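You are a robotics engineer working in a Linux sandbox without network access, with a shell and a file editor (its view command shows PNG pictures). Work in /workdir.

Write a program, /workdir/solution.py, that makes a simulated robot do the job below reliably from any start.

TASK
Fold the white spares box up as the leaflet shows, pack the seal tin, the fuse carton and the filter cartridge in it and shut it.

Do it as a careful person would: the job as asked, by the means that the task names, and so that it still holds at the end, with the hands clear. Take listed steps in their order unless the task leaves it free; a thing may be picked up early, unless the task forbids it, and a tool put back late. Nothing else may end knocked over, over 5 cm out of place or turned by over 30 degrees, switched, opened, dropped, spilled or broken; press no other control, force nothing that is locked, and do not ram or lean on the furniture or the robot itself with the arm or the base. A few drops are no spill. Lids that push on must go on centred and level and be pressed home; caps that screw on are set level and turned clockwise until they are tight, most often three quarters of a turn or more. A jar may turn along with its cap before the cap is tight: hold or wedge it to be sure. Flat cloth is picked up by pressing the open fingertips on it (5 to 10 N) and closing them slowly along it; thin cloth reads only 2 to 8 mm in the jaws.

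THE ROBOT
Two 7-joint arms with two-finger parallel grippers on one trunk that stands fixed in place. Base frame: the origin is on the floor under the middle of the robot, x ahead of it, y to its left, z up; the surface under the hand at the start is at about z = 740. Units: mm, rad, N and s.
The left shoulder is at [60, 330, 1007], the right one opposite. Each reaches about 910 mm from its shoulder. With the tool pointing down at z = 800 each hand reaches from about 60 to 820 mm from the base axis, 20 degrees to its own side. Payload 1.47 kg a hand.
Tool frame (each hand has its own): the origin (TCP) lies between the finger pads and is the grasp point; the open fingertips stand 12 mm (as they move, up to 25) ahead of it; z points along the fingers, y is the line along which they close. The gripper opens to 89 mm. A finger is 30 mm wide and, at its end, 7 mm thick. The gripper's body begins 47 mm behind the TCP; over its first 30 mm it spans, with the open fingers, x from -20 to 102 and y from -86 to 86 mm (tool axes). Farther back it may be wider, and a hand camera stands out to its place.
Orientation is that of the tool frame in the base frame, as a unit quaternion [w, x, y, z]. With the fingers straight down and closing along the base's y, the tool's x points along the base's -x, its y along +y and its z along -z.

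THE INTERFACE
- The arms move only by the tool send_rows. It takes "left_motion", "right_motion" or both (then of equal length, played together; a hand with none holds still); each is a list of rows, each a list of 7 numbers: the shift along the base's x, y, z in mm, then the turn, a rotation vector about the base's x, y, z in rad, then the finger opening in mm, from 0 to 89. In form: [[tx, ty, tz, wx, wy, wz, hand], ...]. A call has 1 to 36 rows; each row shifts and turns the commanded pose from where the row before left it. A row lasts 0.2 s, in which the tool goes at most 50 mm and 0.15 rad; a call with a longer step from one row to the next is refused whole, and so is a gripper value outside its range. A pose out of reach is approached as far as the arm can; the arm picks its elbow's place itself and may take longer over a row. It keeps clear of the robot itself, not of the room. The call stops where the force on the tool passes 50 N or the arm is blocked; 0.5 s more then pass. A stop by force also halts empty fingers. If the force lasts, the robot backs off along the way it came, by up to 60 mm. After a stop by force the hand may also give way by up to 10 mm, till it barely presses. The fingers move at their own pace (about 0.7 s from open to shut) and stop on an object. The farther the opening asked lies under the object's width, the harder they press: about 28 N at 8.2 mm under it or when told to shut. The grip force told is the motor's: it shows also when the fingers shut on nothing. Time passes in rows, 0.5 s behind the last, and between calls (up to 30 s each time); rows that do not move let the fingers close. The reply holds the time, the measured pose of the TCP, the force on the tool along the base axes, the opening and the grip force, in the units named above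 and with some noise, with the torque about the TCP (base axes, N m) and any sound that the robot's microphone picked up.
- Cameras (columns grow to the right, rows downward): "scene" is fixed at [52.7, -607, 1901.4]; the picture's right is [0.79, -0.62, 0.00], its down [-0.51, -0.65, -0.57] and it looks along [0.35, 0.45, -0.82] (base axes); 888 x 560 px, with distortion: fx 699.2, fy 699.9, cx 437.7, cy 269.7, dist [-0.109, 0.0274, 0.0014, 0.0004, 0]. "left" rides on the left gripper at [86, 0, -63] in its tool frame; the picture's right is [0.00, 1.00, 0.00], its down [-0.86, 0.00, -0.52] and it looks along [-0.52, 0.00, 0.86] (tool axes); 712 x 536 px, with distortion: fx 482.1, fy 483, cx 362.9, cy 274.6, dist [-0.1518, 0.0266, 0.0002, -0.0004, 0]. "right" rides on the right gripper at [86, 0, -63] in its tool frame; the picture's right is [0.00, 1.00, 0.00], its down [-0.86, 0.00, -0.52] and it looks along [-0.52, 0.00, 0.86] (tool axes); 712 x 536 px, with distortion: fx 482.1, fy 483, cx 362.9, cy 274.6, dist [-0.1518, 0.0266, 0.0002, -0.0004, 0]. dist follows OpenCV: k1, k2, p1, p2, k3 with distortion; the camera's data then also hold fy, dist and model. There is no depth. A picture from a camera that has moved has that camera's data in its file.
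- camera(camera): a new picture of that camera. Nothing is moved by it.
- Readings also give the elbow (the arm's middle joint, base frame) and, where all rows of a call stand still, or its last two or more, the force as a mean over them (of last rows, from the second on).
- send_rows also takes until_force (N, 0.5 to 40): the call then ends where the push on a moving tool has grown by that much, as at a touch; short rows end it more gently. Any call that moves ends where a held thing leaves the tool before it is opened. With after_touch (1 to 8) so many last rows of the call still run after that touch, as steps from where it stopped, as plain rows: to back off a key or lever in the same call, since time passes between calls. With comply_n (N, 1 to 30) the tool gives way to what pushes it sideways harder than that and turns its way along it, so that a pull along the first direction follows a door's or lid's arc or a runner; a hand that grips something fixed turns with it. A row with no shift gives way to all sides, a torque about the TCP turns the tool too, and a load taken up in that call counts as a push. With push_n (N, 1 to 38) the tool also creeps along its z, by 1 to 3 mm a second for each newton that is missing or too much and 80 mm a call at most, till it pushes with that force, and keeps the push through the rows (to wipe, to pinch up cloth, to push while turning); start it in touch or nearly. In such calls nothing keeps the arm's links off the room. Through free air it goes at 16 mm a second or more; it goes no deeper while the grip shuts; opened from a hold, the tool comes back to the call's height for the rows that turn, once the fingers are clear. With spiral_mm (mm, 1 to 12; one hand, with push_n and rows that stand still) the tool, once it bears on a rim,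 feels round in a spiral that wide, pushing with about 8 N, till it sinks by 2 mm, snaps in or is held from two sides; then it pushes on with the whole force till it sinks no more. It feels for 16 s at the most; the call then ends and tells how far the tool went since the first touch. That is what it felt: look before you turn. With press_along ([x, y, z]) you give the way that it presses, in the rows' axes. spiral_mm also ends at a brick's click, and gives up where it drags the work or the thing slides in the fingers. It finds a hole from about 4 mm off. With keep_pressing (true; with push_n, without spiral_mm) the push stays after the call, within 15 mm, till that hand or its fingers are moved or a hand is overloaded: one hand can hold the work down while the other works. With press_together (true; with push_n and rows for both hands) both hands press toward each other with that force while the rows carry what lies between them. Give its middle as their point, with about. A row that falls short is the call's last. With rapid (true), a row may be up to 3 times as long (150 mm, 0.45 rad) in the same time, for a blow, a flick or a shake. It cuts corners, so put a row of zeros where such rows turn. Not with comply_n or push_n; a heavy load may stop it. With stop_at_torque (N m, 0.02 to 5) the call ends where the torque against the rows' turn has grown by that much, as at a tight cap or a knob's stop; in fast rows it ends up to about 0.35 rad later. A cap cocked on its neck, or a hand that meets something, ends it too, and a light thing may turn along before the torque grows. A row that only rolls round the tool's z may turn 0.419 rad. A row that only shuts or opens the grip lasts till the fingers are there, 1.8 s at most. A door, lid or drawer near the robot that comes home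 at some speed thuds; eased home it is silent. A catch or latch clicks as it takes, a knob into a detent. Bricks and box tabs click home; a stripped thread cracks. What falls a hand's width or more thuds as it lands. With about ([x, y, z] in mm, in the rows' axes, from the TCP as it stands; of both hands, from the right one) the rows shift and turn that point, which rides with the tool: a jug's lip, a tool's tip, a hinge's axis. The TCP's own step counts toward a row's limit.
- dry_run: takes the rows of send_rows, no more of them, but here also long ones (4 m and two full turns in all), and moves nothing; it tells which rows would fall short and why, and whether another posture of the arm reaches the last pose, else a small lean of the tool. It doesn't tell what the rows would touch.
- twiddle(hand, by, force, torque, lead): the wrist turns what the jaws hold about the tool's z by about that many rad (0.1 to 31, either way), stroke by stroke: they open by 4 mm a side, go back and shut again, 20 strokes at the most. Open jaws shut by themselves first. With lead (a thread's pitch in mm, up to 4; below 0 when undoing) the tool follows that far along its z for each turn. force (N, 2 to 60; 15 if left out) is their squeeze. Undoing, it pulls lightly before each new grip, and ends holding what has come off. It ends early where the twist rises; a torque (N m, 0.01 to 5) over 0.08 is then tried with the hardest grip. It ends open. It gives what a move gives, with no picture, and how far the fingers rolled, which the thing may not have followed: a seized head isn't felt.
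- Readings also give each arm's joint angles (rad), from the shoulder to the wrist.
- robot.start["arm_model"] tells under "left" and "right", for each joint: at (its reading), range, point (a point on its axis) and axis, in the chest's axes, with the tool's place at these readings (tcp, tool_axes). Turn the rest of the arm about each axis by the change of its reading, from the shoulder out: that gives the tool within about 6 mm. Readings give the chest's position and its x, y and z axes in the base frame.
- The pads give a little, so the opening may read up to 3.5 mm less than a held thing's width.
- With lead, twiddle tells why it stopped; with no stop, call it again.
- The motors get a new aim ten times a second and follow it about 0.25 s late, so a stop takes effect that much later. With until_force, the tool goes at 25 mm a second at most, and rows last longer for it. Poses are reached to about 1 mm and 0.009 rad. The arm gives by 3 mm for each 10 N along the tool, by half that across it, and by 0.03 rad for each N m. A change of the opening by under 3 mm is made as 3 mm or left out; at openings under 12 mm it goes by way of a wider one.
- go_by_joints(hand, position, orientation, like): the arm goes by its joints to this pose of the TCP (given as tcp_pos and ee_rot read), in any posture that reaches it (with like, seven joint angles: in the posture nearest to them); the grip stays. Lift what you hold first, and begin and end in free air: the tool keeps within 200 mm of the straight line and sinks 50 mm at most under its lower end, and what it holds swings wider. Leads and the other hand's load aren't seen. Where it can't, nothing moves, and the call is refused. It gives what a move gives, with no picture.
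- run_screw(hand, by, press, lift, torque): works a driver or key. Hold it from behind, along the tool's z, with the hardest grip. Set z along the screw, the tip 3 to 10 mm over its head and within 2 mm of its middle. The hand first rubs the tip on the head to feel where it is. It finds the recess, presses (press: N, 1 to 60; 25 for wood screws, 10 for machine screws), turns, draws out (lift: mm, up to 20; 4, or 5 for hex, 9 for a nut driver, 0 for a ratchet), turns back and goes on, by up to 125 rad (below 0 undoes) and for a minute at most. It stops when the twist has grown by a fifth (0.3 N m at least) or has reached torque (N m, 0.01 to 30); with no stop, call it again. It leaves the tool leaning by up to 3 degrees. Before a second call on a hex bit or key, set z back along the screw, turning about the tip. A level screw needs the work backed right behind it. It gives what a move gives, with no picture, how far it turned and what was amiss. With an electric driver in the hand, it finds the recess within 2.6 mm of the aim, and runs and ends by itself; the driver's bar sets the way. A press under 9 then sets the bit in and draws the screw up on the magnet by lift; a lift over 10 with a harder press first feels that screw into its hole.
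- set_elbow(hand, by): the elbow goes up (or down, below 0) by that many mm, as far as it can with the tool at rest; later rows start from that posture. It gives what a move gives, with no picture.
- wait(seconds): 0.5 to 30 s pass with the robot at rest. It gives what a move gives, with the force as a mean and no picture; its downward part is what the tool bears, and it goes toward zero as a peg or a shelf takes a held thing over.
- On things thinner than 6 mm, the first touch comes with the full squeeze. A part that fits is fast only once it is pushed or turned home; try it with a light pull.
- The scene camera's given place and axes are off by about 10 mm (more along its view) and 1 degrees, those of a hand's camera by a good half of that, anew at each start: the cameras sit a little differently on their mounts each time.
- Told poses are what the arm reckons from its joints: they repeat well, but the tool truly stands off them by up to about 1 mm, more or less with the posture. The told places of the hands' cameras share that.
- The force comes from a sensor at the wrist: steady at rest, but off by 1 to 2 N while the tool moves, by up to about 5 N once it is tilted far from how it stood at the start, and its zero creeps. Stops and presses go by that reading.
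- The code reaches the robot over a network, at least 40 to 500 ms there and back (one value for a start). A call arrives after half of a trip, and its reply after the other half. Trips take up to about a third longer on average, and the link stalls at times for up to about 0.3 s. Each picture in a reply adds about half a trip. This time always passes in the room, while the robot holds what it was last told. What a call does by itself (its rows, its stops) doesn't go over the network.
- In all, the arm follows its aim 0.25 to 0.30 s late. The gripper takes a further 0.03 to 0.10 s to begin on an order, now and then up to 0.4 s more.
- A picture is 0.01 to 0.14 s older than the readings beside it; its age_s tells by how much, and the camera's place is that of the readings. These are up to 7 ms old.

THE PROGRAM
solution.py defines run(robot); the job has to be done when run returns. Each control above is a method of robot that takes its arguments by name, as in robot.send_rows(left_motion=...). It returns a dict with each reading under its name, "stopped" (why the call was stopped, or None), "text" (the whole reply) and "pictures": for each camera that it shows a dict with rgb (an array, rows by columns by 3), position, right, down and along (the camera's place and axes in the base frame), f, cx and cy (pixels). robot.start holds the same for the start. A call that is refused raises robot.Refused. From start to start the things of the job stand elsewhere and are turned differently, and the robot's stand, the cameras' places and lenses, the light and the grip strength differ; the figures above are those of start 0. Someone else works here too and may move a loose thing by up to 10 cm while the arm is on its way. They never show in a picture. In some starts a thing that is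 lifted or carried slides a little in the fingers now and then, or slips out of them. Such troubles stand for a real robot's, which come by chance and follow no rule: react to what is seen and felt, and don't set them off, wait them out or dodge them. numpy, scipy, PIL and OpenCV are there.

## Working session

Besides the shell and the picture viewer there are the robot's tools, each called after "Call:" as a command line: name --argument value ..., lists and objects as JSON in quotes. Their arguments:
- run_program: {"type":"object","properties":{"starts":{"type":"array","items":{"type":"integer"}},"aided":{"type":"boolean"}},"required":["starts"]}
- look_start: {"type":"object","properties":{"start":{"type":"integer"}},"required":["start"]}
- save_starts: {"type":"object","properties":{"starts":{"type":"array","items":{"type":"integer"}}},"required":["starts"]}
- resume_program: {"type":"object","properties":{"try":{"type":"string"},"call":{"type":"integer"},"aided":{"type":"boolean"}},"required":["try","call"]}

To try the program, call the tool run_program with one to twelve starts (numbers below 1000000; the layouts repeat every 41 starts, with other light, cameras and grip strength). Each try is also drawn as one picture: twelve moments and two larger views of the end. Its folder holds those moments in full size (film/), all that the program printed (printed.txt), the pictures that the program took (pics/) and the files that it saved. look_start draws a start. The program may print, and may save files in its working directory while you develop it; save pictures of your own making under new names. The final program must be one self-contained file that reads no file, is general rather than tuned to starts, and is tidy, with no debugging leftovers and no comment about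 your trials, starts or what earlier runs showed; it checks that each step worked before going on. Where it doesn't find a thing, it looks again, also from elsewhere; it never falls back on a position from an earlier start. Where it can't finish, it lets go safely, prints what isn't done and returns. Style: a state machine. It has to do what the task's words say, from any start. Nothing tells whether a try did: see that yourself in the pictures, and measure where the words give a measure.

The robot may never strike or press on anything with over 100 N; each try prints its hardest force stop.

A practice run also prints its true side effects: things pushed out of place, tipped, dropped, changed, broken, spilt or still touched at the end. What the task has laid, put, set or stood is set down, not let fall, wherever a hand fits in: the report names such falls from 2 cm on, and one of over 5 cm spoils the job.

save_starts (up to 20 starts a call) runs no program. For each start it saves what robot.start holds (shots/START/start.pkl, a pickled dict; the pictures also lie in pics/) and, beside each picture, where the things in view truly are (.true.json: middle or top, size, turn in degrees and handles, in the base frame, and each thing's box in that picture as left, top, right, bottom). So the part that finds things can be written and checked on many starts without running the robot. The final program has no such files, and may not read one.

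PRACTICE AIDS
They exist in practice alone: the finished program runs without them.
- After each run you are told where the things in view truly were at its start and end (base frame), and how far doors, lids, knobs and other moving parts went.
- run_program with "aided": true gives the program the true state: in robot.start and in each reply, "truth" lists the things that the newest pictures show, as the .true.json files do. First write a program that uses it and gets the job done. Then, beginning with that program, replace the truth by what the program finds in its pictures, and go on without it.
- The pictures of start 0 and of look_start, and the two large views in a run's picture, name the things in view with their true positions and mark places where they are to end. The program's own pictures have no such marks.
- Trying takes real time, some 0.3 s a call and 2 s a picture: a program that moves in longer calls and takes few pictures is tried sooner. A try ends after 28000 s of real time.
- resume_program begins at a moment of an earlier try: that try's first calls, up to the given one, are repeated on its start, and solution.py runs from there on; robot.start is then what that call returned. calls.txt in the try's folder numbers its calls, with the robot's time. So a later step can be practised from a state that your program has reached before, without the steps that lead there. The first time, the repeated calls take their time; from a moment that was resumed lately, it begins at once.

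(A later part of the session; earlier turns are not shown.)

Call:
run_program --starts '[30,31,32,33,34,35,36,37,38,39,40]' --aided false

```text
start 30: the program ran to its end; ended at 668 s after 369 calls; force stops 0; side effects: none; picture: runs/118_start30/film.png
truly, at the start (base frame, mm): white spares box middle [520.0, 252.0, 741.0], turned -78.0 degrees; seal tin middle [526.0, 49.0, 750.0], turned 0.0 degrees; white spares box inside top [522.0, 252.0, 743.0], turned -78.0 degrees; fuse carton middle [504.0, -85.0, 750.0], turned -42.0 degrees; filter cartridge middle [609.0, 82.0, 750.0], turned 123.0 degrees; white spares box inner wall middle [374.0, 222.0, 741.0], turned to -0.0 degrees (shut 90.0, open 0.0); white spares box wall top middle [402.0, 228.0, 741.0], turned to -0.0 degrees (shut 90.0, open 0.0); white spares box left front ear middle [408.0, 338.0, 741.0], turned to -0.0 degrees (shut 90.0, open 0.0); white spares box front wall middle [430.0, 233.0, 741.0], turned to -0.0 degrees (shut 90.0, open 0.0); white spares box left side middle [499.0, 357.0, 741.0], turned to -0.0 degrees (shut 90.0, open 0.0); white spares box right front ear middle [451.0, 128.0, 741.0], turned to -0.0 degrees (shut 90.0, open 0.0); white spares box right side middle [542.0, 147.0, 741.0], turned to -0.0 degrees (shut 90.0, open 0.0); worn seal middle [472.0, 488.0, 745.0], turned 90.0 degrees; white spares box left back ear middle [589.0, 375.0, 741.0], turned to 0.0 degrees (shut 90.0, open 0.0); white spares box back wall middle [611.0, 270.0, 741.0], turned to -0.0 degrees (shut 90.0, open 0.0); knurled piston nut middle [542.0, 613.0, 872.0], turned -90.0 degrees
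truly, at the end (base frame, mm): white spares box middle [468.0, 23.0, 741.0], turned 0.0 degrees; knurled piston nut middle [542.0, 613.0, 872.0], turned -90.0 degrees; grease tub middle [282.0, -420.0, 764.0], turned -90.0 degrees; follower plate middle [542.0, 612.0, 858.0], turned 90.0 degrees; new seal middle [542.0, 612.0, 847.0], turned 90.0 degrees; guide ring middle [542.0, 612.0, 834.0], turned 90.0 degrees; oil bottle middle [282.0, -568.0, 785.0], turned -90.0 degrees; care caddy middle [462.0, -545.0, 750.0], turned -90.0 degrees; worn seal middle [472.0, 488.0, 745.0], turned 90.0 degrees; new seal middle [542.0, 612.0, 820.0], turned 90.0 degrees; worn seal middle [562.0, 488.0, 745.0], turned 90.0 degrees; purple nozzle brush middle [282.0, -675.0, 793.0], turned -90.0 degrees
truly, parts that move: white spares box inner wall turns from 90 (shut) to 0 (open) degrees: -0 at the start, -0 to 110.1 on the way, 87.8 at the end; white spares box wall top turns from 90 (shut) to 0 (open) degrees: -0 at the start, -0 to 97.7 on the way, 91.4 at the end; white spares box left front ear turns from 90 (shut) to 0 (open) degrees: -0 at the start, -23.9 to 155.1 on the way, 89.6 at the end; white spares box front wall turns from 90 (shut) to 0 (open) degrees: -0 at the start, -0.1 to 90.5 on the way, 89.4 at the end; white spares box left side turns from 90 (shut) to 0 (open) degrees: -0 at the start, -0 to 145.8 on the way, 89.4 at the end; white spares box right front ear turns from 90 (shut) to 0 (open) degrees: -0 at the start, -25.5 to 153.9 on the way, 89.6 at the end; white spares box right side turns from 90 (shut) to 0 (open) degrees: -0 at the start, -0.1 to 146.4 on the way, 90.3 at the end; white spares box left back ear turns from 90 (shut) to 0 (open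) degrees: 0 at the start, -23.9 to 163.9 on the way, 89.4 at the end
The box is folded, packed and shut.

start 31: the program ran to its end; ended at 615 s after 333 calls; force stops 0; side effects: none; picture: runs/118_start31/film.png
truly, at the start (base frame, mm): white spares box middle [452.0, 103.0, 741.0], turned -84.0 degrees; seal tin middle [423.0, -122.0, 750.0], turned -16.0 degrees; white spares box inside top [454.0, 103.0, 743.0], turned -84.0 degrees; fuse carton middle [523.0, -110.0, 750.0], turned -29.0 degrees; filter cartridge middle [635.0, -94.0, 750.0], turned -84.0 degrees; white spares box left side middle [441.0, 209.0, 741.0], turned to -0.0 degrees (shut 90.0, open 0.0); white spares box left front ear middle [349.0, 200.0, 741.0], turned to -0.0 degrees (shut 90.0, open 0.0); white spares box left back ear middle [532.0, 219.0, 741.0], turned to 0.0 degrees (shut 90.0, open 0.0); white spares box front wall middle [360.0, 93.0, 741.0], turned to -0.0 degrees (shut 90.0, open 0.0); white spares box right front ear middle [371.0, -13.0, 741.0], turned to -0.0 degrees (shut 90.0, open 0.0); white spares box wall top middle [331.0, 90.0, 741.0], turned to -0.0 degrees (shut 90.0, open 0.0); white spares box right side middle [463.0, -4.0, 741.0], turned to -0.0 degrees (shut 90.0, open 0.0); white spares box back wall middle [544.0, 112.0, 741.0], turned to -0.0 degrees (shut 90.0, open 0.0); white spares box inner wall middle [303.0, 87.0, 741.0], turned to -0.0 degrees (shut 90.0, open 0.0); white spares box right back ear middle [554.0, 6.0, 741.0], turned to 0.0 degrees (shut 90.0, open 0.0); white spares box left lid wing middle [623.0, 217.0, 741.0], turned to 0.0 degrees (shut 90.0, open 0.0)
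truly, at the end (base frame, mm): white spares box middle [510.0, 23.0, 741.0], turned -1.0 degrees; grease tub middle [332.0, -470.0, 764.0], turned -90.0 degrees; oil bottle middle [332.0, -618.0, 785.0], turned -90.0 degrees; worn seal middle [522.0, 438.0, 745.0], turned 90.0 degrees; care caddy middle [512.0, -595.0, 750.0], turned -90.0 degrees; worn seal middle [612.0, 438.0, 745.0], turned 90.0 degrees
truly, parts that move: white spares box left side turns from 90 (shut) to 0 (open) degrees: -0 at the start, -0 to 146.5 on the way, 89.5 at the end; white spares box left front ear turns from 90 (shut) to 0 (open) degrees: -0 at the start, -26.2 to 154.5 on the way, 89.6 at the end; white spares box left back ear turns from 90 (shut) to 0 (open) degrees: 0 at the start, -26.1 to 161.5 on the way, 89.4 at the end; white spares box front wall turns from 90 (shut) to 0 (open) degrees: -0 at the start, -0.1 to 90.5 on the way, 89.4 at the end; white spares box right front ear turns from 90 (shut) to 0 (open) degrees: -0 at the start, -19.9 to 155.2 on the way, 89.6 at the end; white spares box wall top turns from 90 (shut) to 0 (open) degrees: -0 at the start, -0 to 98.3 on the way, 92.2 at the end; white spares box right side turns from 90 (shut) to 0 (open) degrees: -0 at the start, -0 to 144.3 on the way, 89.7 at the end; white spares box back wall turns from 90 (shut) to 0 (open) degrees: -0 at the start, -0.6 to 90.5 on the way, 87.6 at the end
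Trouble in pack: the seal tin is not between the fingers
The box is folded, packed and shut.

start 32: the program ran to its end; ended at 216 s after 115 calls; force stops 0; side effects: none; picture: runs/118_start32/film.png
truly, at the start (base frame, mm): white spares box middle [591.0, 226.0, 741.0], turned -76.0 degrees; seal tin middle [506.0, -44.0, 750.0], turned 62.0 degrees; white spares box inside top [593.0, 227.0, 743.0], turned -76.0 degrees; fuse carton middle [408.0, 61.0, 750.0], turned 15.0 degrees; filter cartridge middle [584.0, 41.0, 750.0], turned 94.0 degrees; white spares box right front ear middle [528.0, 100.0, 741.0], turned to -0.0 degrees (shut 90.0, open 0.0); box leaflet middle [722.0, -129.0, 873.0], turned -89.0 degrees; white spares box left front ear middle [475.0, 307.0, 741.0], turned to -0.0 degrees (shut 90.0, open 0.0); white spares box right side middle [618.0, 123.0, 741.0], turned to -0.0 degrees (shut 90.0, open 0.0); white spares box inner wall middle [446.0, 189.0, 741.0], turned to -0.0 degrees (shut 90.0, open 0.0); white spares box left side middle [565.0, 330.0, 741.0], turned to -0.0 degrees (shut 90.0, open 0.0); knurled piston nut middle [542.0, 613.0, 872.0], turned -90.0 degrees; white spares box wall top middle [474.0, 196.0, 741.0], turned to -0.0 degrees (shut 90.0, open 0.0); worn seal middle [472.0, 488.0, 745.0], turned 90.0 degrees; follower plate middle [542.0, 613.0, 858.0], turned 90.0 degrees; white spares box front wall middle [502.0, 203.0, 741.0], turned to -0.0 degrees (shut 90.0, open 0.0)
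truly, at the end (base frame, mm): white spares box middle [591.0, 226.0, 741.0], turned -76.0 degrees; seal tin middle [506.0, -44.0, 750.0], turned 62.0 degrees; white spares box inside top [593.0, 227.0, 743.0], turned -76.0 degrees; fuse carton middle [403.0, -53.0, 750.0], turned 14.0 degrees; filter cartridge middle [591.0, -89.0, 750.0], turned 96.0 degrees; knurled piston nut middle [542.0, 613.0, 872.0], turned -90.0 degrees; grease tub middle [282.0, -420.0, 764.0], turned -90.0 degrees; follower plate middle [542.0, 613.0, 858.0], turned 90.0 degrees; new seal middle [542.0, 613.0, 847.0], turned 90.0 degrees; guide ring middle [542.0, 613.0, 834.0], turned 90.0 degrees; oil bottle middle [282.0, -568.0, 785.0], turned -90.0 degrees; care caddy middle [462.0, -545.0, 750.0], turned -90.0 degrees; worn seal middle [472.0, 488.0, 745.0], turned 90.0 degrees; new seal middle [542.0, 613.0, 820.0], turned 90.0 degrees; white spares box left front ear middle [475.0, 307.0, 741.0], turned to -0.0 degrees (shut 90.0, open 0.0); worn seal middle [562.0, 488.0, 745.0], turned 90.0 degrees
truly, parts that move: white spares box right front ear turns from 90 (shut) to 0 (open) degrees: -0 at the start, -0 to -0 on the way, -0 at the end; white spares box left front ear turns from 90 (shut) to 0 (open) degrees: -0 at the start, -0 to -0 on the way, -0 at the end; white spares box right side turns from 90 (shut) to 0 (open) degrees: -0 at the start, -0 to -0 on the way, -0 at the end; white spares box inner wall turns from 90 (shut) to 0 (open) degrees: -0 at the start, -0 to -0 on the way, -0 at the end; white spares box left side turns from 90 (shut) to 0 (open) degrees: -0 at the start, -0 to -0 on the way, -0 at the end; white spares box wall top turns from 90 (shut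) to 0 (open) degrees: -0 at the start, -0 to -0 on the way, -0 at the end; white spares box front wall turns from 90 (shut) to 0 (open) degrees: -0 at the start, -0 to -0 on the way, -0 at the end; white spares box back wall turns from 90 (shut) to 0 (open) degrees: -0 at the start, -0 to -0 on the way, -0 at the end
Trouble in pull: the card is not between the right fingers
Trouble in pull: the card is not between the right fingers
Trouble in pull: the card is not between the right fingers
Trouble in pull: the card is not between the right fingers
Giving up at pull.
Not done: folding the box, packing the spares, shutting the lid.

start 33: the program ran to its end; ended at 620 s after 333 calls; force stops 0; side effects: none; picture: runs/118_start33/film.png
truly, at the start (base frame, mm): white spares box middle [599.0, 63.0, 741.0], turned -61.0 degrees; seal tin middle [473.0, -119.0, 750.0], turned 90.0 degrees; white spares box inside top [600.0, 64.0, 743.0], turned -61.0 degrees; fuse carton middle [582.0, -218.0, 750.0], turned 171.0 degrees; filter cartridge middle [723.0, -160.0, 750.0], turned -105.0 degrees; white spares box left front ear middle [466.0, 111.0, 741.0], turned to -0.0 degrees (shut 90.0, open 0.0); white spares box left side middle [547.0, 156.0, 741.0], turned to -0.0 degrees (shut 90.0, open 0.0); white spares box front wall middle [518.0, 18.0, 741.0], turned to -0.0 degrees (shut 90.0, open 0.0); white spares box wall top middle [493.0, 4.0, 741.0], turned to -0.0 degrees (shut 90.0, open 0.0); white spares box inner wall middle [468.0, -10.0, 741.0], turned to -0.0 degrees (shut 90.0, open 0.0); white spares box left back ear middle [627.0, 201.0, 741.0], turned to 0.0 degrees (shut 90.0, open 0.0); white spares box right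 front ear middle [570.0, -76.0, 741.0], turned to -0.0 degrees (shut 90.0, open 0.0); worn seal middle [572.0, 338.0, 745.0], turned 90.0 degrees; white spares box back wall middle [680.0, 108.0, 741.0], turned to -0.0 degrees (shut 90.0, open 0.0); white spares box right side middle [651.0, -31.0, 741.0], turned to -0.0 degrees (shut 90.0, open 0.0); white spares box left lid wing middle [712.0, 235.0, 741.0], turned to 0.0 degrees (shut 90.0, open 0.0)
truly, at the end (base frame, mm): white spares box middle [557.0, -19.0, 741.0], turned 0.0 degrees; knurled piston nut middle [642.0, 463.0, 872.0], turned -90.0 degrees; follower plate middle [642.0, 463.0, 858.0], turned 90.0 degrees; grease tub middle [382.0, -570.0, 764.0], turned -90.0 degrees; new seal middle [642.0, 463.0, 847.0], turned 90.0 degrees; guide ring middle [642.0, 463.0, 834.0], turned 90.0 degrees; new seal middle [642.0, 463.0, 820.0], turned 90.0 degrees; worn seal middle [572.0, 338.0, 745.0], turned 90.0 degrees
truly, parts that move: white spares box left front ear turns from 90 (shut) to 0 (open) degrees: -0 at the start, -24.2 to 154.5 on the way, 89.6 at the end; white spares box left side turns from 90 (shut) to 0 (open) degrees: -0 at the start, -0 to 145.9 on the way, 89.3 at the end; white spares box front wall turns from 90 (shut) to 0 (open) degrees: -0 at the start, -0.1 to 90.6 on the way, 89.5 at the end; white spares box wall top turns from 90 (shut) to 0 (open) degrees: -0 at the start, -0 to 89.4 on the way, 85.9 at the end; white spares box inner wall turns from 90 (shut) to 0 (open) degrees: -0 at the start, -0.2 to 124.8 on the way, 94 at the end; white spares box left back ear turns from 90 (shut) to 0 (open) degrees: 0 at the start, -24.1 to 161.8 on the way, 89.4 at the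 end; white spares box right front ear turns from 90 (shut) to 0 (open) degrees: -0 at the start, -20.6 to 156.9 on the way, 89.6 at the end; white spares box back wall turns from 90 (shut) to 0 (open) degrees: -0 at the start, -0.7 to 90.5 on the way, 87.5 at the end
The box is folded, packed and shut.

start 34: the program ran to its end; ended at 743 s after 359 calls; force stops 0; side effects: none; picture: runs/118_start34/film.png
truly, at the start (base frame, mm): white spares box middle [493.0, 119.0, 741.0], turned -101.0 degrees; seal tin middle [393.0, -54.0, 750.0], turned 87.0 degrees; white spares box inside top [494.0, 119.0, 743.0], turned -101.0 degrees; fuse carton middle [644.0, -187.0, 750.0], turned -106.0 degrees; filter cartridge middle [479.0, -125.0, 750.0], turned 164.0 degrees; box leaflet middle [802.0, -279.0, 873.0], turned -90.0 degrees; white spares box wall top middle [374.0, 142.0, 741.0], turned to -0.0 degrees (shut 90.0, open 0.0); white spares box front wall middle [402.0, 137.0, 741.0], turned to -0.0 degrees (shut 90.0, open 0.0); white spares box inner wall middle [346.0, 147.0, 741.0], turned to -0.0 degrees (shut 90.0, open 0.0); white spares box right front ear middle [382.0, 32.0, 741.0], turned to -0.0 degrees (shut 90.0, open 0.0); white spares box right side middle [473.0, 14.0, 741.0], turned to -0.0 degrees (shut 90.0, open 0.0); white spares box left front ear middle [422.0, 242.0, 741.0], turned to -0.0 degrees (shut 90.0, open 0.0); white spares box left side middle [513.0, 224.0, 741.0], turned to -0.0 degrees (shut 90.0, open 0.0); white spares box back wall middle [583.0, 102.0, 741.0], turned to -0.0 degrees (shut 90.0, open 0.0); white spares box right back ear middle [563.0, -3.0, 741.0], turned to 0.0 degrees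 (shut 90.0, open 0.0); worn seal middle [472.0, 338.0, 745.0], turned 90.0 degrees
truly, at the end (base frame, mm): white spares box middle [467.0, -20.0, 741.0], turned -1.0 degrees; knurled piston nut middle [542.0, 463.0, 872.0], turned -90.0 degrees; follower plate middle [542.0, 463.0, 858.0], turned 90.0 degrees; new seal middle [542.0, 463.0, 847.0], turned 90.0 degrees; guide ring middle [542.0, 463.0, 834.0], turned 90.0 degrees; new seal middle [542.0, 463.0, 820.0], turned 90.0 degrees; grease tub middle [282.0, -570.0, 764.0], turned -90.0 degrees; worn seal middle [562.0, 338.0, 745.0], turned 90.0 degrees; care caddy middle [462.0, -695.0, 750.0], turned -90.0 degrees; scrap tray middle [542.0, 603.0, 754.0], turned -90.0 degrees
truly, parts that move: white spares box wall top turns from 90 (shut) to 0 (open) degrees: -0 at the start, -0.1 to 90.1 on the way, 86.3 at the end; white spares box front wall turns from 90 (shut) to 0 (open) degrees: -0 at the start, -0 to 90.7 on the way, 89.5 at the end; white spares box inner wall turns from 90 (shut) to 0 (open) degrees: -0 at the start, -0 to 129.5 on the way, 93 at the end; white spares box right front ear turns from 90 (shut) to 0 (open) degrees: -0 at the start, -25.2 to 154 on the way, 89.6 at the end; white spares box right side turns from 90 (shut) to 0 (open) degrees: -0 at the start, -0.1 to 146.3 on the way, 89.5 at the end; white spares box left front ear turns from 90 (shut) to 0 (open) degrees: -0 at the start, -24.1 to 154.5 on the way, 89.6 at the end; white spares box left side turns from 90 (shut) to 0 (open) degrees: -0 at the start, -0 to 146 on the way, 89.3 at the end; white spares box back wall turns from 90 (shut) to 0 (open) degrees: -0 at the start, -0.8 to 90.5 on the way, 87.5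 at the end
Trouble in pack: the fuse carton is not between the fingers
The box is folded, packed and shut.

start 35: the program ran to its end; ended at 686 s after 350 calls; force stops 0; side effects: none; picture: runs/118_start35/film.png
truly, at the start (base frame, mm): white spares box middle [518.0, 65.0, 741.0], turned -92.0 degrees; seal tin middle [544.0, -114.0, 750.0], turned -92.0 degrees; white spares box inside top [520.0, 65.0, 743.0], turned -92.0 degrees; fuse carton middle [494.0, -203.0, 750.0], turned 61.0 degrees; filter cartridge middle [675.0, -142.0, 750.0], turned -26.0 degrees; white spares box left back ear middle [613.0, 169.0, 741.0], turned to 0.0 degrees (shut 90.0, open 0.0); white spares box left side middle [521.0, 172.0, 741.0], turned to -0.0 degrees (shut 90.0, open 0.0); white spares box left lid wing middle [703.0, 155.0, 741.0], turned to 0.0 degrees (shut 90.0, open 0.0); worn seal middle [562.0, 338.0, 745.0], turned 90.0 degrees; white spares box back wall middle [610.0, 62.0, 741.0], turned to -0.0 degrees (shut 90.0, open 0.0); new seal middle [542.0, 463.0, 847.0], turned 90.0 degrees; white spares box lid middle [697.0, 59.0, 741.0], turned to -0.0 degrees (shut 90.0, open 0.0); white spares box front wall middle [426.0, 68.0, 741.0], turned to -0.0 degrees (shut 90.0, open 0.0); white spares box lid flap middle [779.0, 57.0, 741.0], turned to 0.0 degrees (shut 90.0, open 0.0); white spares box wall top middle [397.0, 69.0, 741.0], turned to -0.0 degrees (shut 90.0, open 0.0); white spares box right back ear middle [606.0, -45.0, 741.0], turned to 0.0 degrees (shut 90.0, open 0.0)
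truly, at the end (base frame, mm): white spares box middle [468.0, -17.0, 741.0], turned 0.0 degrees; knurled piston nut middle [542.0, 463.0, 872.0], turned -90.0 degrees; follower plate middle [542.0, 463.0, 858.0], turned 90.0 degrees; new seal middle [542.0, 463.0, 847.0], turned 90.0 degrees; guide ring middle [542.0, 463.0, 834.0], turned 90.0 degrees; new seal middle [542.0, 463.0, 820.0], turned 90.0 degrees; worn seal middle [472.0, 338.0, 745.0], turned 90.0 degrees; grease tub middle [282.0, -570.0, 764.0], turned -90.0 degrees; worn seal middle [562.0, 338.0, 745.0], turned 90.0 degrees; care caddy middle [462.0, -695.0, 750.0], turned -90.0 degrees; scrap tray middle [542.0, 603.0, 754.0], turned -90.0 degrees
truly, parts that move: white spares box left back ear turns from 90 (shut) to 0 (open) degrees: 0 at the start, -24.8 to 162.7 on the way, 89.4 at the end; white spares box left side turns from 90 (shut) to 0 (open) degrees: -0 at the start, -0 to 146.2 on the way, 89.3 at the end; white spares box left lid wing turns from 90 (shut) to 0 (open) degrees: 0 at the start, 0 to 172 on the way, 97.7 at the end; white spares box back wall turns from 90 (shut) to 0 (open) degrees: -0 at the start, -0.6 to 90.5 on the way, 87.6 at the end; white spares box lid turns from 90 (shut) to 0 (open) degrees: -0 at the start, -0.1 to 92.6 on the way, 92.6 at the end; white spares box front wall turns from 90 (shut) to 0 (open) degrees: -0 at the start, -0.1 to 90.5 on the way, 89.4 at the end; white spares box lid flap turns from 90 (shut) to 0 (open) degrees: 0 at the start, 0 to 96.2 on the way, 87.1 at the end; white spares box wall top turns from 90 (shut) to 0 (open) degrees: -0 at the start, -0 to 98.3 on the way, 90.1 at the end
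The box is folded, packed and shut.

start 36: the program ran to its end; ended at 684 s after 352 calls; force stops 0; side effects: none; picture: runs/118_start36/film.png
truly, at the start (base frame, mm): white spares box middle [451.0, 91.0, 741.0], turned -67.0 degrees; seal tin middle [356.0, -175.0, 750.0], turned 25.0 degrees; white spares box inside top [452.0, 92.0, 743.0], turned -67.0 degrees; fuse carton middle [522.0, -148.0, 750.0], turned 164.0 degrees; filter cartridge middle [450.0, -167.0, 750.0], turned -5.0 degrees; white spares box left side middle [409.0, 190.0, 741.0], turned to -0.0 degrees (shut 90.0, open 0.0); white spares box left back ear middle [493.0, 226.0, 741.0], turned to 0.0 degrees (shut 90.0, open 0.0); white spares box back wall middle [536.0, 128.0, 741.0], turned to -0.0 degrees (shut 90.0, open 0.0); white spares box left front ear middle [324.0, 153.0, 741.0], turned to -0.0 degrees (shut 90.0, open 0.0); white spares box front wall middle [366.0, 55.0, 741.0], turned to -0.0 degrees (shut 90.0, open 0.0); white spares box wall top middle [340.0, 44.0, 741.0], turned to -0.0 degrees (shut 90.0, open 0.0); white spares box right side middle [493.0, -7.0, 741.0], turned to -0.0 degrees (shut 90.0, open 0.0); white spares box inner wall middle [313.0, 32.0, 741.0], turned to -0.0 degrees (shut 90.0, open 0.0); white spares box left lid wing middle [580.0, 252.0, 741.0], turned to 0.0 degrees (shut 90.0, open 0.0); white spares box lid middle [616.0, 162.0, 741.0], turned to -0.0 degrees (shut 90.0, open 0.0); white spares box right back ear middle [577.0, 29.0, 741.0], turned to 0.0 degrees (shut 90.0, open 0.0)
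truly, at the end (base frame, mm): white spares box middle [449.0, 32.0, 741.0], turned 0.0 degrees; knurled piston nut middle [492.0, 513.0, 872.0], turned -90.0 degrees; follower plate middle [492.0, 513.0, 858.0], turned 90.0 degrees; new seal middle [492.0, 513.0, 847.0], turned 90.0 degrees; guide ring middle [492.0, 513.0, 834.0], turned 90.0 degrees; new seal middle [492.0, 513.0, 820.0], turned 90.0 degrees; worn seal middle [422.0, 388.0, 745.0], turned 90.0 degrees; grease tub middle [232.0, -520.0, 764.0], turned -90.0 degrees; worn seal middle [512.0, 388.0, 745.0], turned 90.0 degrees; care caddy middle [412.0, -645.0, 750.0], turned -90.0 degrees; oil bottle middle [232.0, -668.0, 785.0], turned -90.0 degrees
truly, parts that move: white spares box left side turns from 90 (shut) to 0 (open) degrees: -0 at the start, -0.1 to 146.3 on the way, 89.4 at the end; white spares box left back ear turns from 90 (shut) to 0 (open) degrees: 0 at the start, -25.4 to 162.6 on the way, 89.4 at the end; white spares box back wall turns from 90 (shut) to 0 (open) degrees: -0 at the start, -0.4 to 90.5 on the way, 87.5 at the end; white spares box left front ear turns from 90 (shut) to 0 (open) degrees: -0 at the start, -25.5 to 153.6 on the way, 89.6 at the end; white spares box front wall turns from 90 (shut) to 0 (open) degrees: -0 at the start, -0.1 to 90.5 on the way, 89.4 at the end; white spares box wall top turns from 90 (shut) to 0 (open) degrees: -0 at the start, -0 to 97.7 on the way, 91.2 at the end; white spares box right side turns from 90 (shut) to 0 (open) degrees: -0 at the start, -0.1 to 145.3 on the way, 89.7 at the end; white spares box inner wall turns from 90 (shut) to 0 (open) degrees: -0 at the start, -0 to 110.1 on the way, 88 at the end
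The box is folded, packed and shut.

start 37: the program ran to its end; ended at 633 s after 353 calls; force stops 0; side effects: none; picture: runs/118_start37/film.png
truly, at the start (base frame, mm): white spares box middle [482.0, 72.0, 741.0], turned -77.0 degrees; seal tin middle [388.0, -221.0, 750.0], turned -146.0 degrees; white spares box inside top [484.0, 72.0, 743.0], turned -77.0 degrees; fuse carton middle [589.0, -196.0, 750.0], turned -80.0 degrees; filter cartridge middle [491.0, -156.0, 750.0], turned 42.0 degrees; white spares box left side middle [458.0, 177.0, 741.0], turned to -0.0 degrees (shut 90.0, open 0.0); white spares box front wall middle [392.0, 52.0, 741.0], turned to -0.0 degrees (shut 90.0, open 0.0); white spares box left front ear middle [368.0, 156.0, 741.0], turned to -0.0 degrees (shut 90.0, open 0.0); white spares box wall top middle [364.0, 45.0, 741.0], turned to -0.0 degrees (shut 90.0, open 0.0); white spares box left back ear middle [548.0, 197.0, 741.0], turned to 0.0 degrees (shut 90.0, open 0.0); white spares box back wall middle [572.0, 93.0, 741.0], turned to -0.0 degrees (shut 90.0, open 0.0); white spares box inner wall middle [336.0, 39.0, 741.0], turned to -0.0 degrees (shut 90.0, open 0.0); white spares box right side middle [506.0, -32.0, 741.0], turned to -0.0 degrees (shut 90.0, open 0.0); white spares box right front ear middle [416.0, -53.0, 741.0], turned to -0.0 degrees (shut 90.0, open 0.0); white spares box right back ear middle [595.0, -12.0, 741.0], turned to 0.0 degrees (shut 90.0, open 0.0); white spares box lid middle [657.0, 112.0, 741.0], turned to -0.0 degrees (shut 90.0, open 0.0)
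truly, at the end (base frame, mm): white spares box middle [465.0, -20.0, 741.0], turned 1.0 degrees; knurled piston nut middle [542.0, 463.0, 872.0], turned -90.0 degrees; follower plate middle [542.0, 463.0, 858.0], turned 90.0 degrees; new seal middle [542.0, 463.0, 847.0], turned 90.0 degrees; guide ring middle [542.0, 463.0, 834.0], turned 90.0 degrees; new seal middle [542.0, 463.0, 820.0], turned 90.0 degrees; worn seal middle [472.0, 338.0, 745.0], turned 90.0 degrees; grease tub middle [282.0, -570.0, 764.0], turned -90.0 degrees; worn seal middle [562.0, 338.0, 745.0], turned 90.0 degrees; scrap tray middle [542.0, 603.0, 754.0], turned -90.0 degrees; care caddy middle [462.0, -695.0, 750.0], turned -90.0 degrees
truly, parts that move: white spares box left side turns from 90 (shut) to 0 (open) degrees: -0 at the start, -0 to 146.2 on the way, 89.5 at the end; white spares box front wall turns from 90 (shut) to 0 (open) degrees: -0 at the start, -0.1 to 90.5 on the way, 89.4 at the end; white spares box left front ear turns from 90 (shut) to 0 (open) degrees: -0 at the start, -25.2 to 153.8 on the way, 89.6 at the end; white spares box wall top turns from 90 (shut) to 0 (open) degrees: -0 at the start, -0 to 95.6 on the way, 91.6 at the end; white spares box left back ear turns from 90 (shut) to 0 (open) degrees: 0 at the start, -25.1 to 162.4 on the way, 89.4 at the end; white spares box back wall turns from 90 (shut) to 0 (open) degrees: -0 at the start, -0.4 to 90.5 on the way, 87.6 at the end; white spares box inner wall turns from 90 (shut) to 0 (open) degrees: -0 at the start, -0 to 108.7 on the way, 87.6 at the end; white spares box right side turns from 90 (shut) to 0 (open) degrees: -0 at the start, -0 to 144.5 on the way, 89.5 at the end
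The box is folded, packed and shut.

start 38: the program ran to its end; ended at 576 s after 324 calls; force stops 0; side effects: none; picture: runs/118_start38/film.png
truly, at the start (base frame, mm): white spares box middle [503.0, 92.0, 741.0], turned -86.0 degrees; seal tin middle [449.0, -98.0, 750.0], turned 37.0 degrees; white spares box inside top [504.0, 92.0, 743.0], turned -86.0 degrees; fuse carton middle [419.0, -195.0, 750.0], turned 158.0 degrees; filter cartridge middle [540.0, -125.0, 750.0], turned -101.0 degrees; white spares box left front ear middle [403.0, 192.0, 741.0], turned to -0.0 degrees (shut 90.0, open 0.0); white spares box front wall middle [410.0, 85.0, 741.0], turned to -0.0 degrees (shut 90.0, open 0.0); white spares box left side middle [495.0, 198.0, 741.0], turned to -0.0 degrees (shut 90.0, open 0.0); white spares box wall top middle [382.0, 83.0, 741.0], turned to -0.0 degrees (shut 90.0, open 0.0); white spares box inner wall middle [353.0, 81.0, 741.0], turned to -0.0 degrees (shut 90.0, open 0.0); white spares box left back ear middle [586.0, 205.0, 741.0], turned to 0.0 degrees (shut 90.0, open 0.0); white spares box back wall middle [595.0, 98.0, 741.0], turned to -0.0 degrees (shut 90.0, open 0.0); white spares box right front ear middle [418.0, -22.0, 741.0], turned to -0.0 degrees (shut 90.0, open 0.0); white spares box right side middle [510.0, -15.0, 741.0], turned to -0.0 degrees (shut 90.0, open 0.0); white spares box right back ear middle [602.0, -9.0, 741.0], turned to 0.0 degrees (shut 90.0, open 0.0); white spares box lid middle [681.0, 104.0, 741.0], turned to -0.0 degrees (shut 90.0, open 0.0)
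truly, at the end (base frame, mm): white spares box middle [468.0, 23.0, 741.0], turned 1.0 degrees; knurled piston nut middle [542.0, 513.0, 872.0], turned -90.0 degrees; follower plate middle [542.0, 513.0, 858.0], turned 90.0 degrees; new seal middle [542.0, 513.0, 847.0], turned 90.0 degrees; guide ring middle [542.0, 513.0, 834.0], turned 90.0 degrees; grease tub middle [282.0, -520.0, 764.0], turned -90.0 degrees; worn seal middle [562.0, 388.0, 745.0], turned 90.0 degrees; care caddy middle [462.0, -645.0, 750.0], turned -90.0 degrees; oil bottle middle [282.0, -668.0, 785.0], turned -90.0 degrees
truly, parts that move: white spares box left front ear turns from 90 (shut) to 0 (open) degrees: -0 at the start, -24.2 to 153.5 on the way, 89.6 at the end; white spares box front wall turns from 90 (shut) to 0 (open) degrees: -0 at the start, -0.1 to 90.5 on the way, 89.4 at the end; white spares box left side turns from 90 (shut) to 0 (open) degrees: -0 at the start, -0 to 145.8 on the way, 89.3 at the end; white spares box wall top turns from 90 (shut) to 0 (open) degrees: -0 at the start, -0 to 97.7 on the way, 89.1 at the end; white spares box inner wall turns from 90 (shut) to 0 (open) degrees: -0 at the start, -0 to 110.2 on the way, 90.2 at the end; white spares box left back ear turns from 90 (shut) to 0 (open) degrees: 0 at the start, -24.1 to 163.4 on the way, 89.4 at the end; white spares box back wall turns from 90 (shut) to 0 (open) degrees: -0 at the start, -1.2 to 90.5 on the way, 87.5 at the end; white spares box right front ear turns from 90 (shut) to 0 (open) degrees: -0 at the start, -23.4 to 154.9 on the way, 89.6 at the end
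The box is folded, packed and shut.

start 39: the program ran to its end; ended at 706 s after 318 calls; force stops 0; side effects: none; picture: runs/118_start39/film.png
truly, at the start (base frame, mm): white spares box middle [454.0, 121.0, 741.0], turned -106.0 degrees; seal tin middle [296.0, -256.0, 750.0], turned 123.0 degrees; white spares box inside top [455.0, 121.0, 743.0], turned -106.0 degrees; fuse carton middle [450.0, -203.0, 750.0], turned -103.0 degrees; filter cartridge middle [336.0, -165.0, 750.0], turned 156.0 degrees; white spares box front wall middle [365.0, 147.0, 741.0], turned to -0.0 degrees (shut 90.0, open 0.0); white spares box back wall middle [542.0, 96.0, 741.0], turned to -0.0 degrees (shut 90.0, open 0.0); white spares box right side middle [424.0, 19.0, 741.0], turned to -0.0 degrees (shut 90.0, open 0.0); white spares box left side middle [484.0, 224.0, 741.0], turned to -0.0 degrees (shut 90.0, open 0.0); white spares box wall top middle [337.0, 155.0, 741.0], turned to -0.0 degrees (shut 90.0, open 0.0); white spares box right front ear middle [335.0, 45.0, 741.0], turned to -0.0 degrees (shut 90.0, open 0.0); white spares box right back ear middle [512.0, -7.0, 741.0], turned to 0.0 degrees (shut 90.0, open 0.0); white spares box left front ear middle [395.0, 250.0, 741.0], turned to -0.0 degrees (shut 90.0, open 0.0); white spares box inner wall middle [310.0, 163.0, 741.0], turned to -0.0 degrees (shut 90.0, open 0.0); white spares box left back ear middle [572.0, 198.0, 741.0], turned to 0.0 degrees (shut 90.0, open 0.0); white spares box lid middle [626.0, 71.0, 741.0], turned to -0.0 degrees (shut 90.0, open 0.0)
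truly, at the end (base frame, mm): white spares box middle [450.0, -20.0, 741.0], turned 0.0 degrees; white spares box inside top [450.0, -19.0, 743.0], turned 0.0 degrees; knurled piston nut middle [442.0, 463.0, 872.0], turned -90.0 degrees; follower plate middle [442.0, 463.0, 858.0], turned 90.0 degrees; new seal middle [442.0, 463.0, 847.0], turned 90.0 degrees; guide ring middle [442.0, 463.0, 834.0], turned 90.0 degrees; new seal middle [442.0, 463.0, 820.0], turned 90.0 degrees; worn seal middle [372.0, 338.0, 745.0], turned 90.0 degrees; worn seal middle [462.0, 338.0, 745.0], turned 90.0 degrees; scrap tray middle [442.0, 603.0, 754.0], turned -90.0 degrees; grease tub middle [182.0, -570.0, 764.0], turned -90.0 degrees; care caddy middle [362.0, -695.0, 750.0], turned -90.0 degrees; box leaflet middle [686.0, -285.0, 873.0], turned -90.0 degrees; piston leaflet middle [722.0, 465.0, 873.0], turned -90.0 degrees
truly, parts that move: white spares box front wall turns from 90 (shut) to 0 (open) degrees: -0 at the start, -0.1 to 90.5 on the way, 89.4 at the end; white spares box back wall turns from 90 (shut) to 0 (open) degrees: -0 at the start, -0.6 to 90.5 on the way, 87.6 at the end; white spares box right side turns from 90 (shut) to 0 (open) degrees: -0 at the start, -0 to 146.2 on the way, 89.9 at the end; white spares box left side turns from 90 (shut) to 0 (open) degrees: -0 at the start, -0 to 146.2 on the way, 89.7 at the end; white spares box wall top turns from 90 (shut) to 0 (open) degrees: -0 at the start, -0 to 98.3 on the way, 91.5 at the end; white spares box right front ear turns from 90 (shut) to 0 (open) degrees: -0 at the start, -24.9 to 154.2 on the way, 89.6 at the end; white spares box right back ear turns from 90 (shut) to 0 (open) degrees: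 0 at the start, -24.9 to 163.9 on the way, 89.5 at the end; white spares box left front ear turns from 90 (shut) to 0 (open) degrees: -0 at the start, -25.3 to 153 on the way, 89.6 at the end
Trouble in pack: the fuse carton is not between the fingers
The box is folded, packed and shut.

start 40: the program ran to its end; ended at 716 s after 319 calls; force stops 0; side effects: none; picture: runs/118_start40/film.png
truly, at the start (base frame, mm): white spares box middle [482.0, 88.0, 741.0], turned -100.0 degrees; seal tin middle [598.0, -220.0, 750.0], turned 42.0 degrees; white spares box inside top [484.0, 87.0, 743.0], turned -100.0 degrees; fuse carton middle [628.0, -130.0, 750.0], turned -175.0 degrees; filter cartridge middle [419.0, -223.0, 750.0], turned 100.0 degrees; white spares box front wall middle [391.0, 103.0, 741.0], turned to -0.0 degrees (shut 90.0, open 0.0); white spares box wall top middle [363.0, 108.0, 741.0], turned to -0.0 degrees (shut 90.0, open 0.0); white spares box right front ear middle [373.0, -3.0, 741.0], turned to -0.0 degrees (shut 90.0, open 0.0); white spares box inner wall middle [335.0, 112.0, 741.0], turned to -0.0 degrees (shut 90.0, open 0.0); white spares box right side middle [465.0, -18.0, 741.0], turned to -0.0 degrees (shut 90.0, open 0.0); white spares box right back ear middle [555.0, -33.0, 741.0], turned to 0.0 degrees (shut 90.0, open 0.0); white spares box left front ear middle [409.0, 208.0, 741.0], turned to -0.0 degrees (shut 90.0, open 0.0); white spares box left side middle [500.0, 193.0, 741.0], turned to -0.0 degrees (shut 90.0, open 0.0); white spares box back wall middle [573.0, 72.0, 741.0], turned to -0.0 degrees (shut 90.0, open 0.0); white spares box right lid wing middle [646.0, -37.0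, 741.0], turned to 0.0 degrees (shut 90.0, open 0.0); white spares box left back ear middle [591.0, 178.0, 741.0], turned to 0.0 degrees (shut 90.0, open 0.0)
truly, at the end (base frame, mm): white spares box middle [504.0, -17.0, 741.0], turned -1.0 degrees; knurled piston nut middle [592.0, 463.0, 872.0], turned -90.0 degrees; follower plate middle [592.0, 463.0, 858.0], turned 90.0 degrees; new seal middle [592.0, 463.0, 847.0], turned 90.0 degrees; guide ring middle [592.0, 463.0, 834.0], turned 90.0 degrees; new seal middle [592.0, 463.0, 820.0], turned 90.0 degrees; grease tub middle [332.0, -570.0, 764.0], turned -90.0 degrees; worn seal middle [522.0, 338.0, 745.0], turned 90.0 degrees; worn seal middle [612.0, 338.0, 745.0], turned 90.0 degrees
truly, parts that move: white spares box front wall turns from 90 (shut) to 0 (open) degrees: -0 at the start, -0.1 to 90.5 on the way, 89.4 at the end; white spares box wall top turns from 90 (shut) to 0 (open) degrees: -0 at the start, -0 to 98.3 on the way, 89.3 at the end; white spares box right front ear turns from 90 (shut) to 0 (open) degrees: -0 at the start, -22.5 to 156.1 on the way, 89.6 at the end; white spares box inner wall turns from 90 (shut) to 0 (open) degrees: -0 at the start, -0.1 to 110.3 on the way, 90 at the end; white spares box right side turns from 90 (shut) to 0 (open) degrees: -0 at the start, -0 to 145.3 on the way, 90.3 at the end; white spares box right back ear turns from 90 (shut) to 0 (open) degrees: 0 at the start, -22.5 to 164.7 on the way, 89.5 at the end; white spares box left front ear turns from 90 (shut) to 0 (open) degrees: -0 at the start, -24.3 to 155.7 on the way, 89.6 at the end; white spares box left side turns from 90 (shut) to 0 (open) degrees: -0 at the start, -0.1 to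 145.9 on the way, 89.9 at the end
The box is folded, packed and shut.
```

View /workdir/runs/118_start32/film.png

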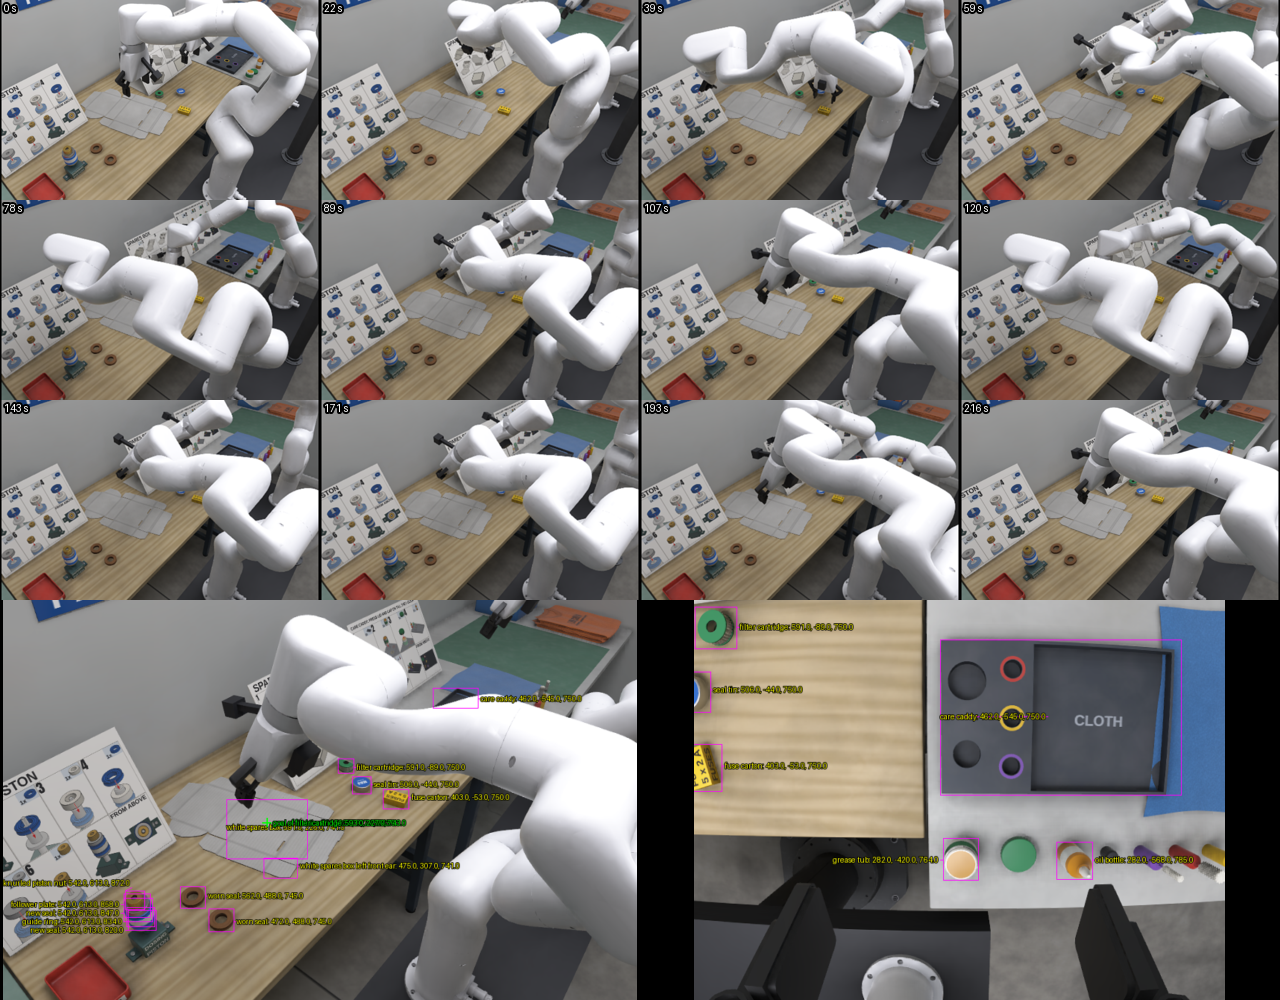

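```bash
cd /workdir && ls runs/118_start32 runs/118_start32/pics; cat runs/118_start32/printed.txt; cut -c1-150 runs/118_start32/calls.txt | head -60; ls dev
```

```text
runs/118_start32:
calls.txt
film
film.png
pics
printed.txt
solution.py

runs/118_start32/pics:
000_left.json
000_left.png
000_right.json
000_right.png
000_scene.json
000_scene.png
006_left.json
006_left.png
007_right.json
007_right.png
009_left.json
009_left.png
012_left.json
012_left.png
014_right.json
014_right.png
017_right.json
017_right.png
020_right.json
020_right.png
035_left.json
035_left.png
036_right.json
036_right.png
039_right.json
039_right.png
040_left.json
040_left.png
058_left.json
058_left.png
059_right.json
059_right.png
062_left.json
062_left.png
076_left.json
076_left.png
077_right.json
077_right.png
080_left.json
080_left.png
097_left.json
097_left.png
098_right.json
098_right.png
100_left.json
100_left.png
114_left.json
114_left.png
115_right.json
115_right.png
117_left.json
117_left.png
136_left.json
136_left.png
137_right.json
137_right.png
Trouble in pull: the card is not between the right fingers
Trouble in pull: the card is not between the right fingers
Trouble in pull: the card is not between the right fingers
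Trouble in pull: the card is not between the right fingers
Giving up at pull.
Not done: folding the box, packing the spares, shutting the lid.
1 2.9 s send_rows
2 6.8 s go_by_joints
3 12.3 s go_by_joints
4 12.5 s camera
5 12.9 s camera
6 16.6 s send_rows
7 16.9 s camera
8 22.2 s send_rows
9 22.4 s camera
10 26.1 s send_rows
11 26.3 s camera
12 31.6 s send_rows
13 31.8 s camera
14 39.4 s send_rows
15 39.6 s camera
16 41.3 s send_rows
17 43.1 s send_rows
18 44.8 s send_rows
19 47.1 s send_rows
20 48.1 s send_rows
21 52.4 s send_rows
22 53.9 s send_rows
23 55.6 s send_rows
24 59.4 s send_rows
25 61.4 s go_by_joints
26 63.4 s go_by_joints
27 63.6 s camera
28 63.9 s camera
29 67.5 s send_rows
30 67.7 s camera
31 68.0 s camera
32 69.7 s send_rows
33 71.4 s send_rows
34 72.6 s send_rows
35 74.3 s send_rows
36 76.7 s send_rows
37 77.6 s send_rows
38 81.0 s send_rows
39 82.3 s send_rows
40 83.8 s send_rows
41 85.5 s send_rows
42 88.3 s send_rows
43 89.3 s go_by_joints
44 90.5 s go_by_joints
45 90.7 s camera
46 91.0 s camera
47 94.4 s send_rows
48 94.6 s camera
49 96.3 s send_rows
50 98.3 s send_rows
51 99.2 s send_rows
52 100.9 s send_rows
53 106.0 s send_rows
54 107.2 s go_by_joints
55 108.3 s go_by_joints
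56 111.9 s send_rows
57 113.2 s go_by_joints
58 115.7 s go_by_joints
59 115.9 s camera
60 116.2 s camera
armgap.py
back.py
cam.py
clear.py
data.py
drags.py
e1.py
e2.py
e3.py
e4.py
e5.py
e6.py
e7.py
ed.py
ends.py
flaps.py
front.py
g1.py
g2.py
geo.py
joints.py
kin.py
layouts.py
lg.py
lib.py
log.py
log0.py
logs.py
m.py
mk.sh
ops.py
r.py
res.py
roll.py
rooms.py
rv.py
seq.sh
sum.sh
swivel.py
t.py
tab.py
tabs.py
unused.py
v1.py
v2.py
v3.py
v4.py
v5.py
v6.py
wt.py
```

```bash
cd /workdir && python - <<'E'
import cv2,numpy as np
d='runs/118_start32/pics/'
ims=[cv2.imread(d+n+'.png') for n in ('035_left','036_right','058_left','059_right')]
cv2.imwrite('tmp/v.png',np.vstack([np.hstack(ims[:2]),np.hstack(ims[2:])]))
E
cat runs/118_start32/pics/058_left.json; echo; cat dev/lib.py | head -60
```

```text
{"position": [521.6, 334.2, 1190.0], "right": [-0.0018, -0.9775, 0.2109], "down": [-0.9769, -0.0434, -0.2092], "along": [0.2137, -0.2065, -0.9548], "f": 482.1, "cx": 362.9, "cy": 274.6, "fy": 483.0, "dist": [-0.1518, 0.0266, 0.0002, -0.0004, 0], "model": "radial", "age_s": 0.029}
import time, json, pickle
import numpy as np
import cv2
from scipy.spatial.transform import Rotation as Rot, Slerp

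def q2R(q): return Rot.from_quat([q[1],q[2],q[3],q[0]]).as_matrix()
def R2q(R):
    x,y,z,w=Rot.from_matrix(R).as_quat(); return [w,x,y,z]
def rot(axis,deg):
    a=np.array(axis,float); return Rot.from_rotvec(a/np.linalg.norm(a)*np.radians(deg)).as_matrix()
X,Y,Z=np.eye(3)
DOWN=np.array([[-1,0,0],[0,1,0],[0,0,-1.]])
V=lambda *a: np.array(a,float)

class Bot:
    def __init__(s,robot):
        s.r=robot; s.last=robot.start; s.n=0
        s.cmd={}; s.grip={}
        for h in ('left','right'):
            s.sync(h); s.grip[h]=min(89,max(0,s.last[h+'_width']))
    def pose(s,h): return np.array(s.last[h+'_tcp_pos'],float),q2R(s.last[h+'_ee_rot'])
    def sync(s,h): s.cmd[h]=s.pose(h)
    def force(s,h): return np.array(s.last[h+'_wrist_force'],float)
    def take(s,r):
        s.last={**s.last,**r}; s.n+=1
        return r
    def cam(s,c):
        r=s.r.camera(camera=c); s.n+=1
        if 'truth' in r: s.last['truth']=r['truth']
        return r['pictures'][c]
    def rows(s,h,pts,n_each):
        p0,R0=s.cmd[h]; g0=s.grip[h]; out=[]
        for (p,R,g),n in zip(pts,n_each):
            w=Rot.from_matrix(R@R0.T).as_rotvec()
            for i in range(n): out.append([*((p-p0)/n),*(w/n),g])
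            p0,R0=p,R
        return [[float(v) for v in r] for r in out]
    def move(s,step=40,turn=0.13,hold=0,left=None,right=None,**kw):
        """left/right: list of (p,R,g) waypoints (None keeps)"""
        plan={}
        for h,w in (('left',left),('right',right)):
            if w is None: continue
            if isinstance(w,tuple): w=[w]
            p0,R0=s.cmd[h]; g0=s.grip[h]; L=[]
            for p,R,g in w:
                p=p0 if p is None else np.array(p,float); R=R0 if R is None else R; g=g0 if g is None else g
                n=max(1,int(np.ceil(max(np.linalg.norm(p-p0)/step,Rot.from_matrix(R@R0.T).magnitude()/turn)-1e-6)))
                L.append((p,R,g,n)); p0,R0,g0=p,R,g
            plan[h]=L
        m=max(len(L) for L in plan.values())
        for L in plan.values():
            while len(L)<m: L.append((*L[-1][:3],1))
        ns=[max(L[i][3] for L in plan.values()) for i in range(m)]
        rows={h:s.rows(h,[w[:3] for w in L],ns) for h,L in plan.items()}
        for h in rows: rows[h]+=[[0,0,0,0,0,0,rows[h][-1][6]]]*hold
        N=len(next(iter(rows.values())))
        for i in range(0,N,36):
            r=s.take(s.r.send_rows(**{h+'_motion':rows[h][i:i+36] for h in rows},**kw))
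            if r['stopped']:
                import re
```

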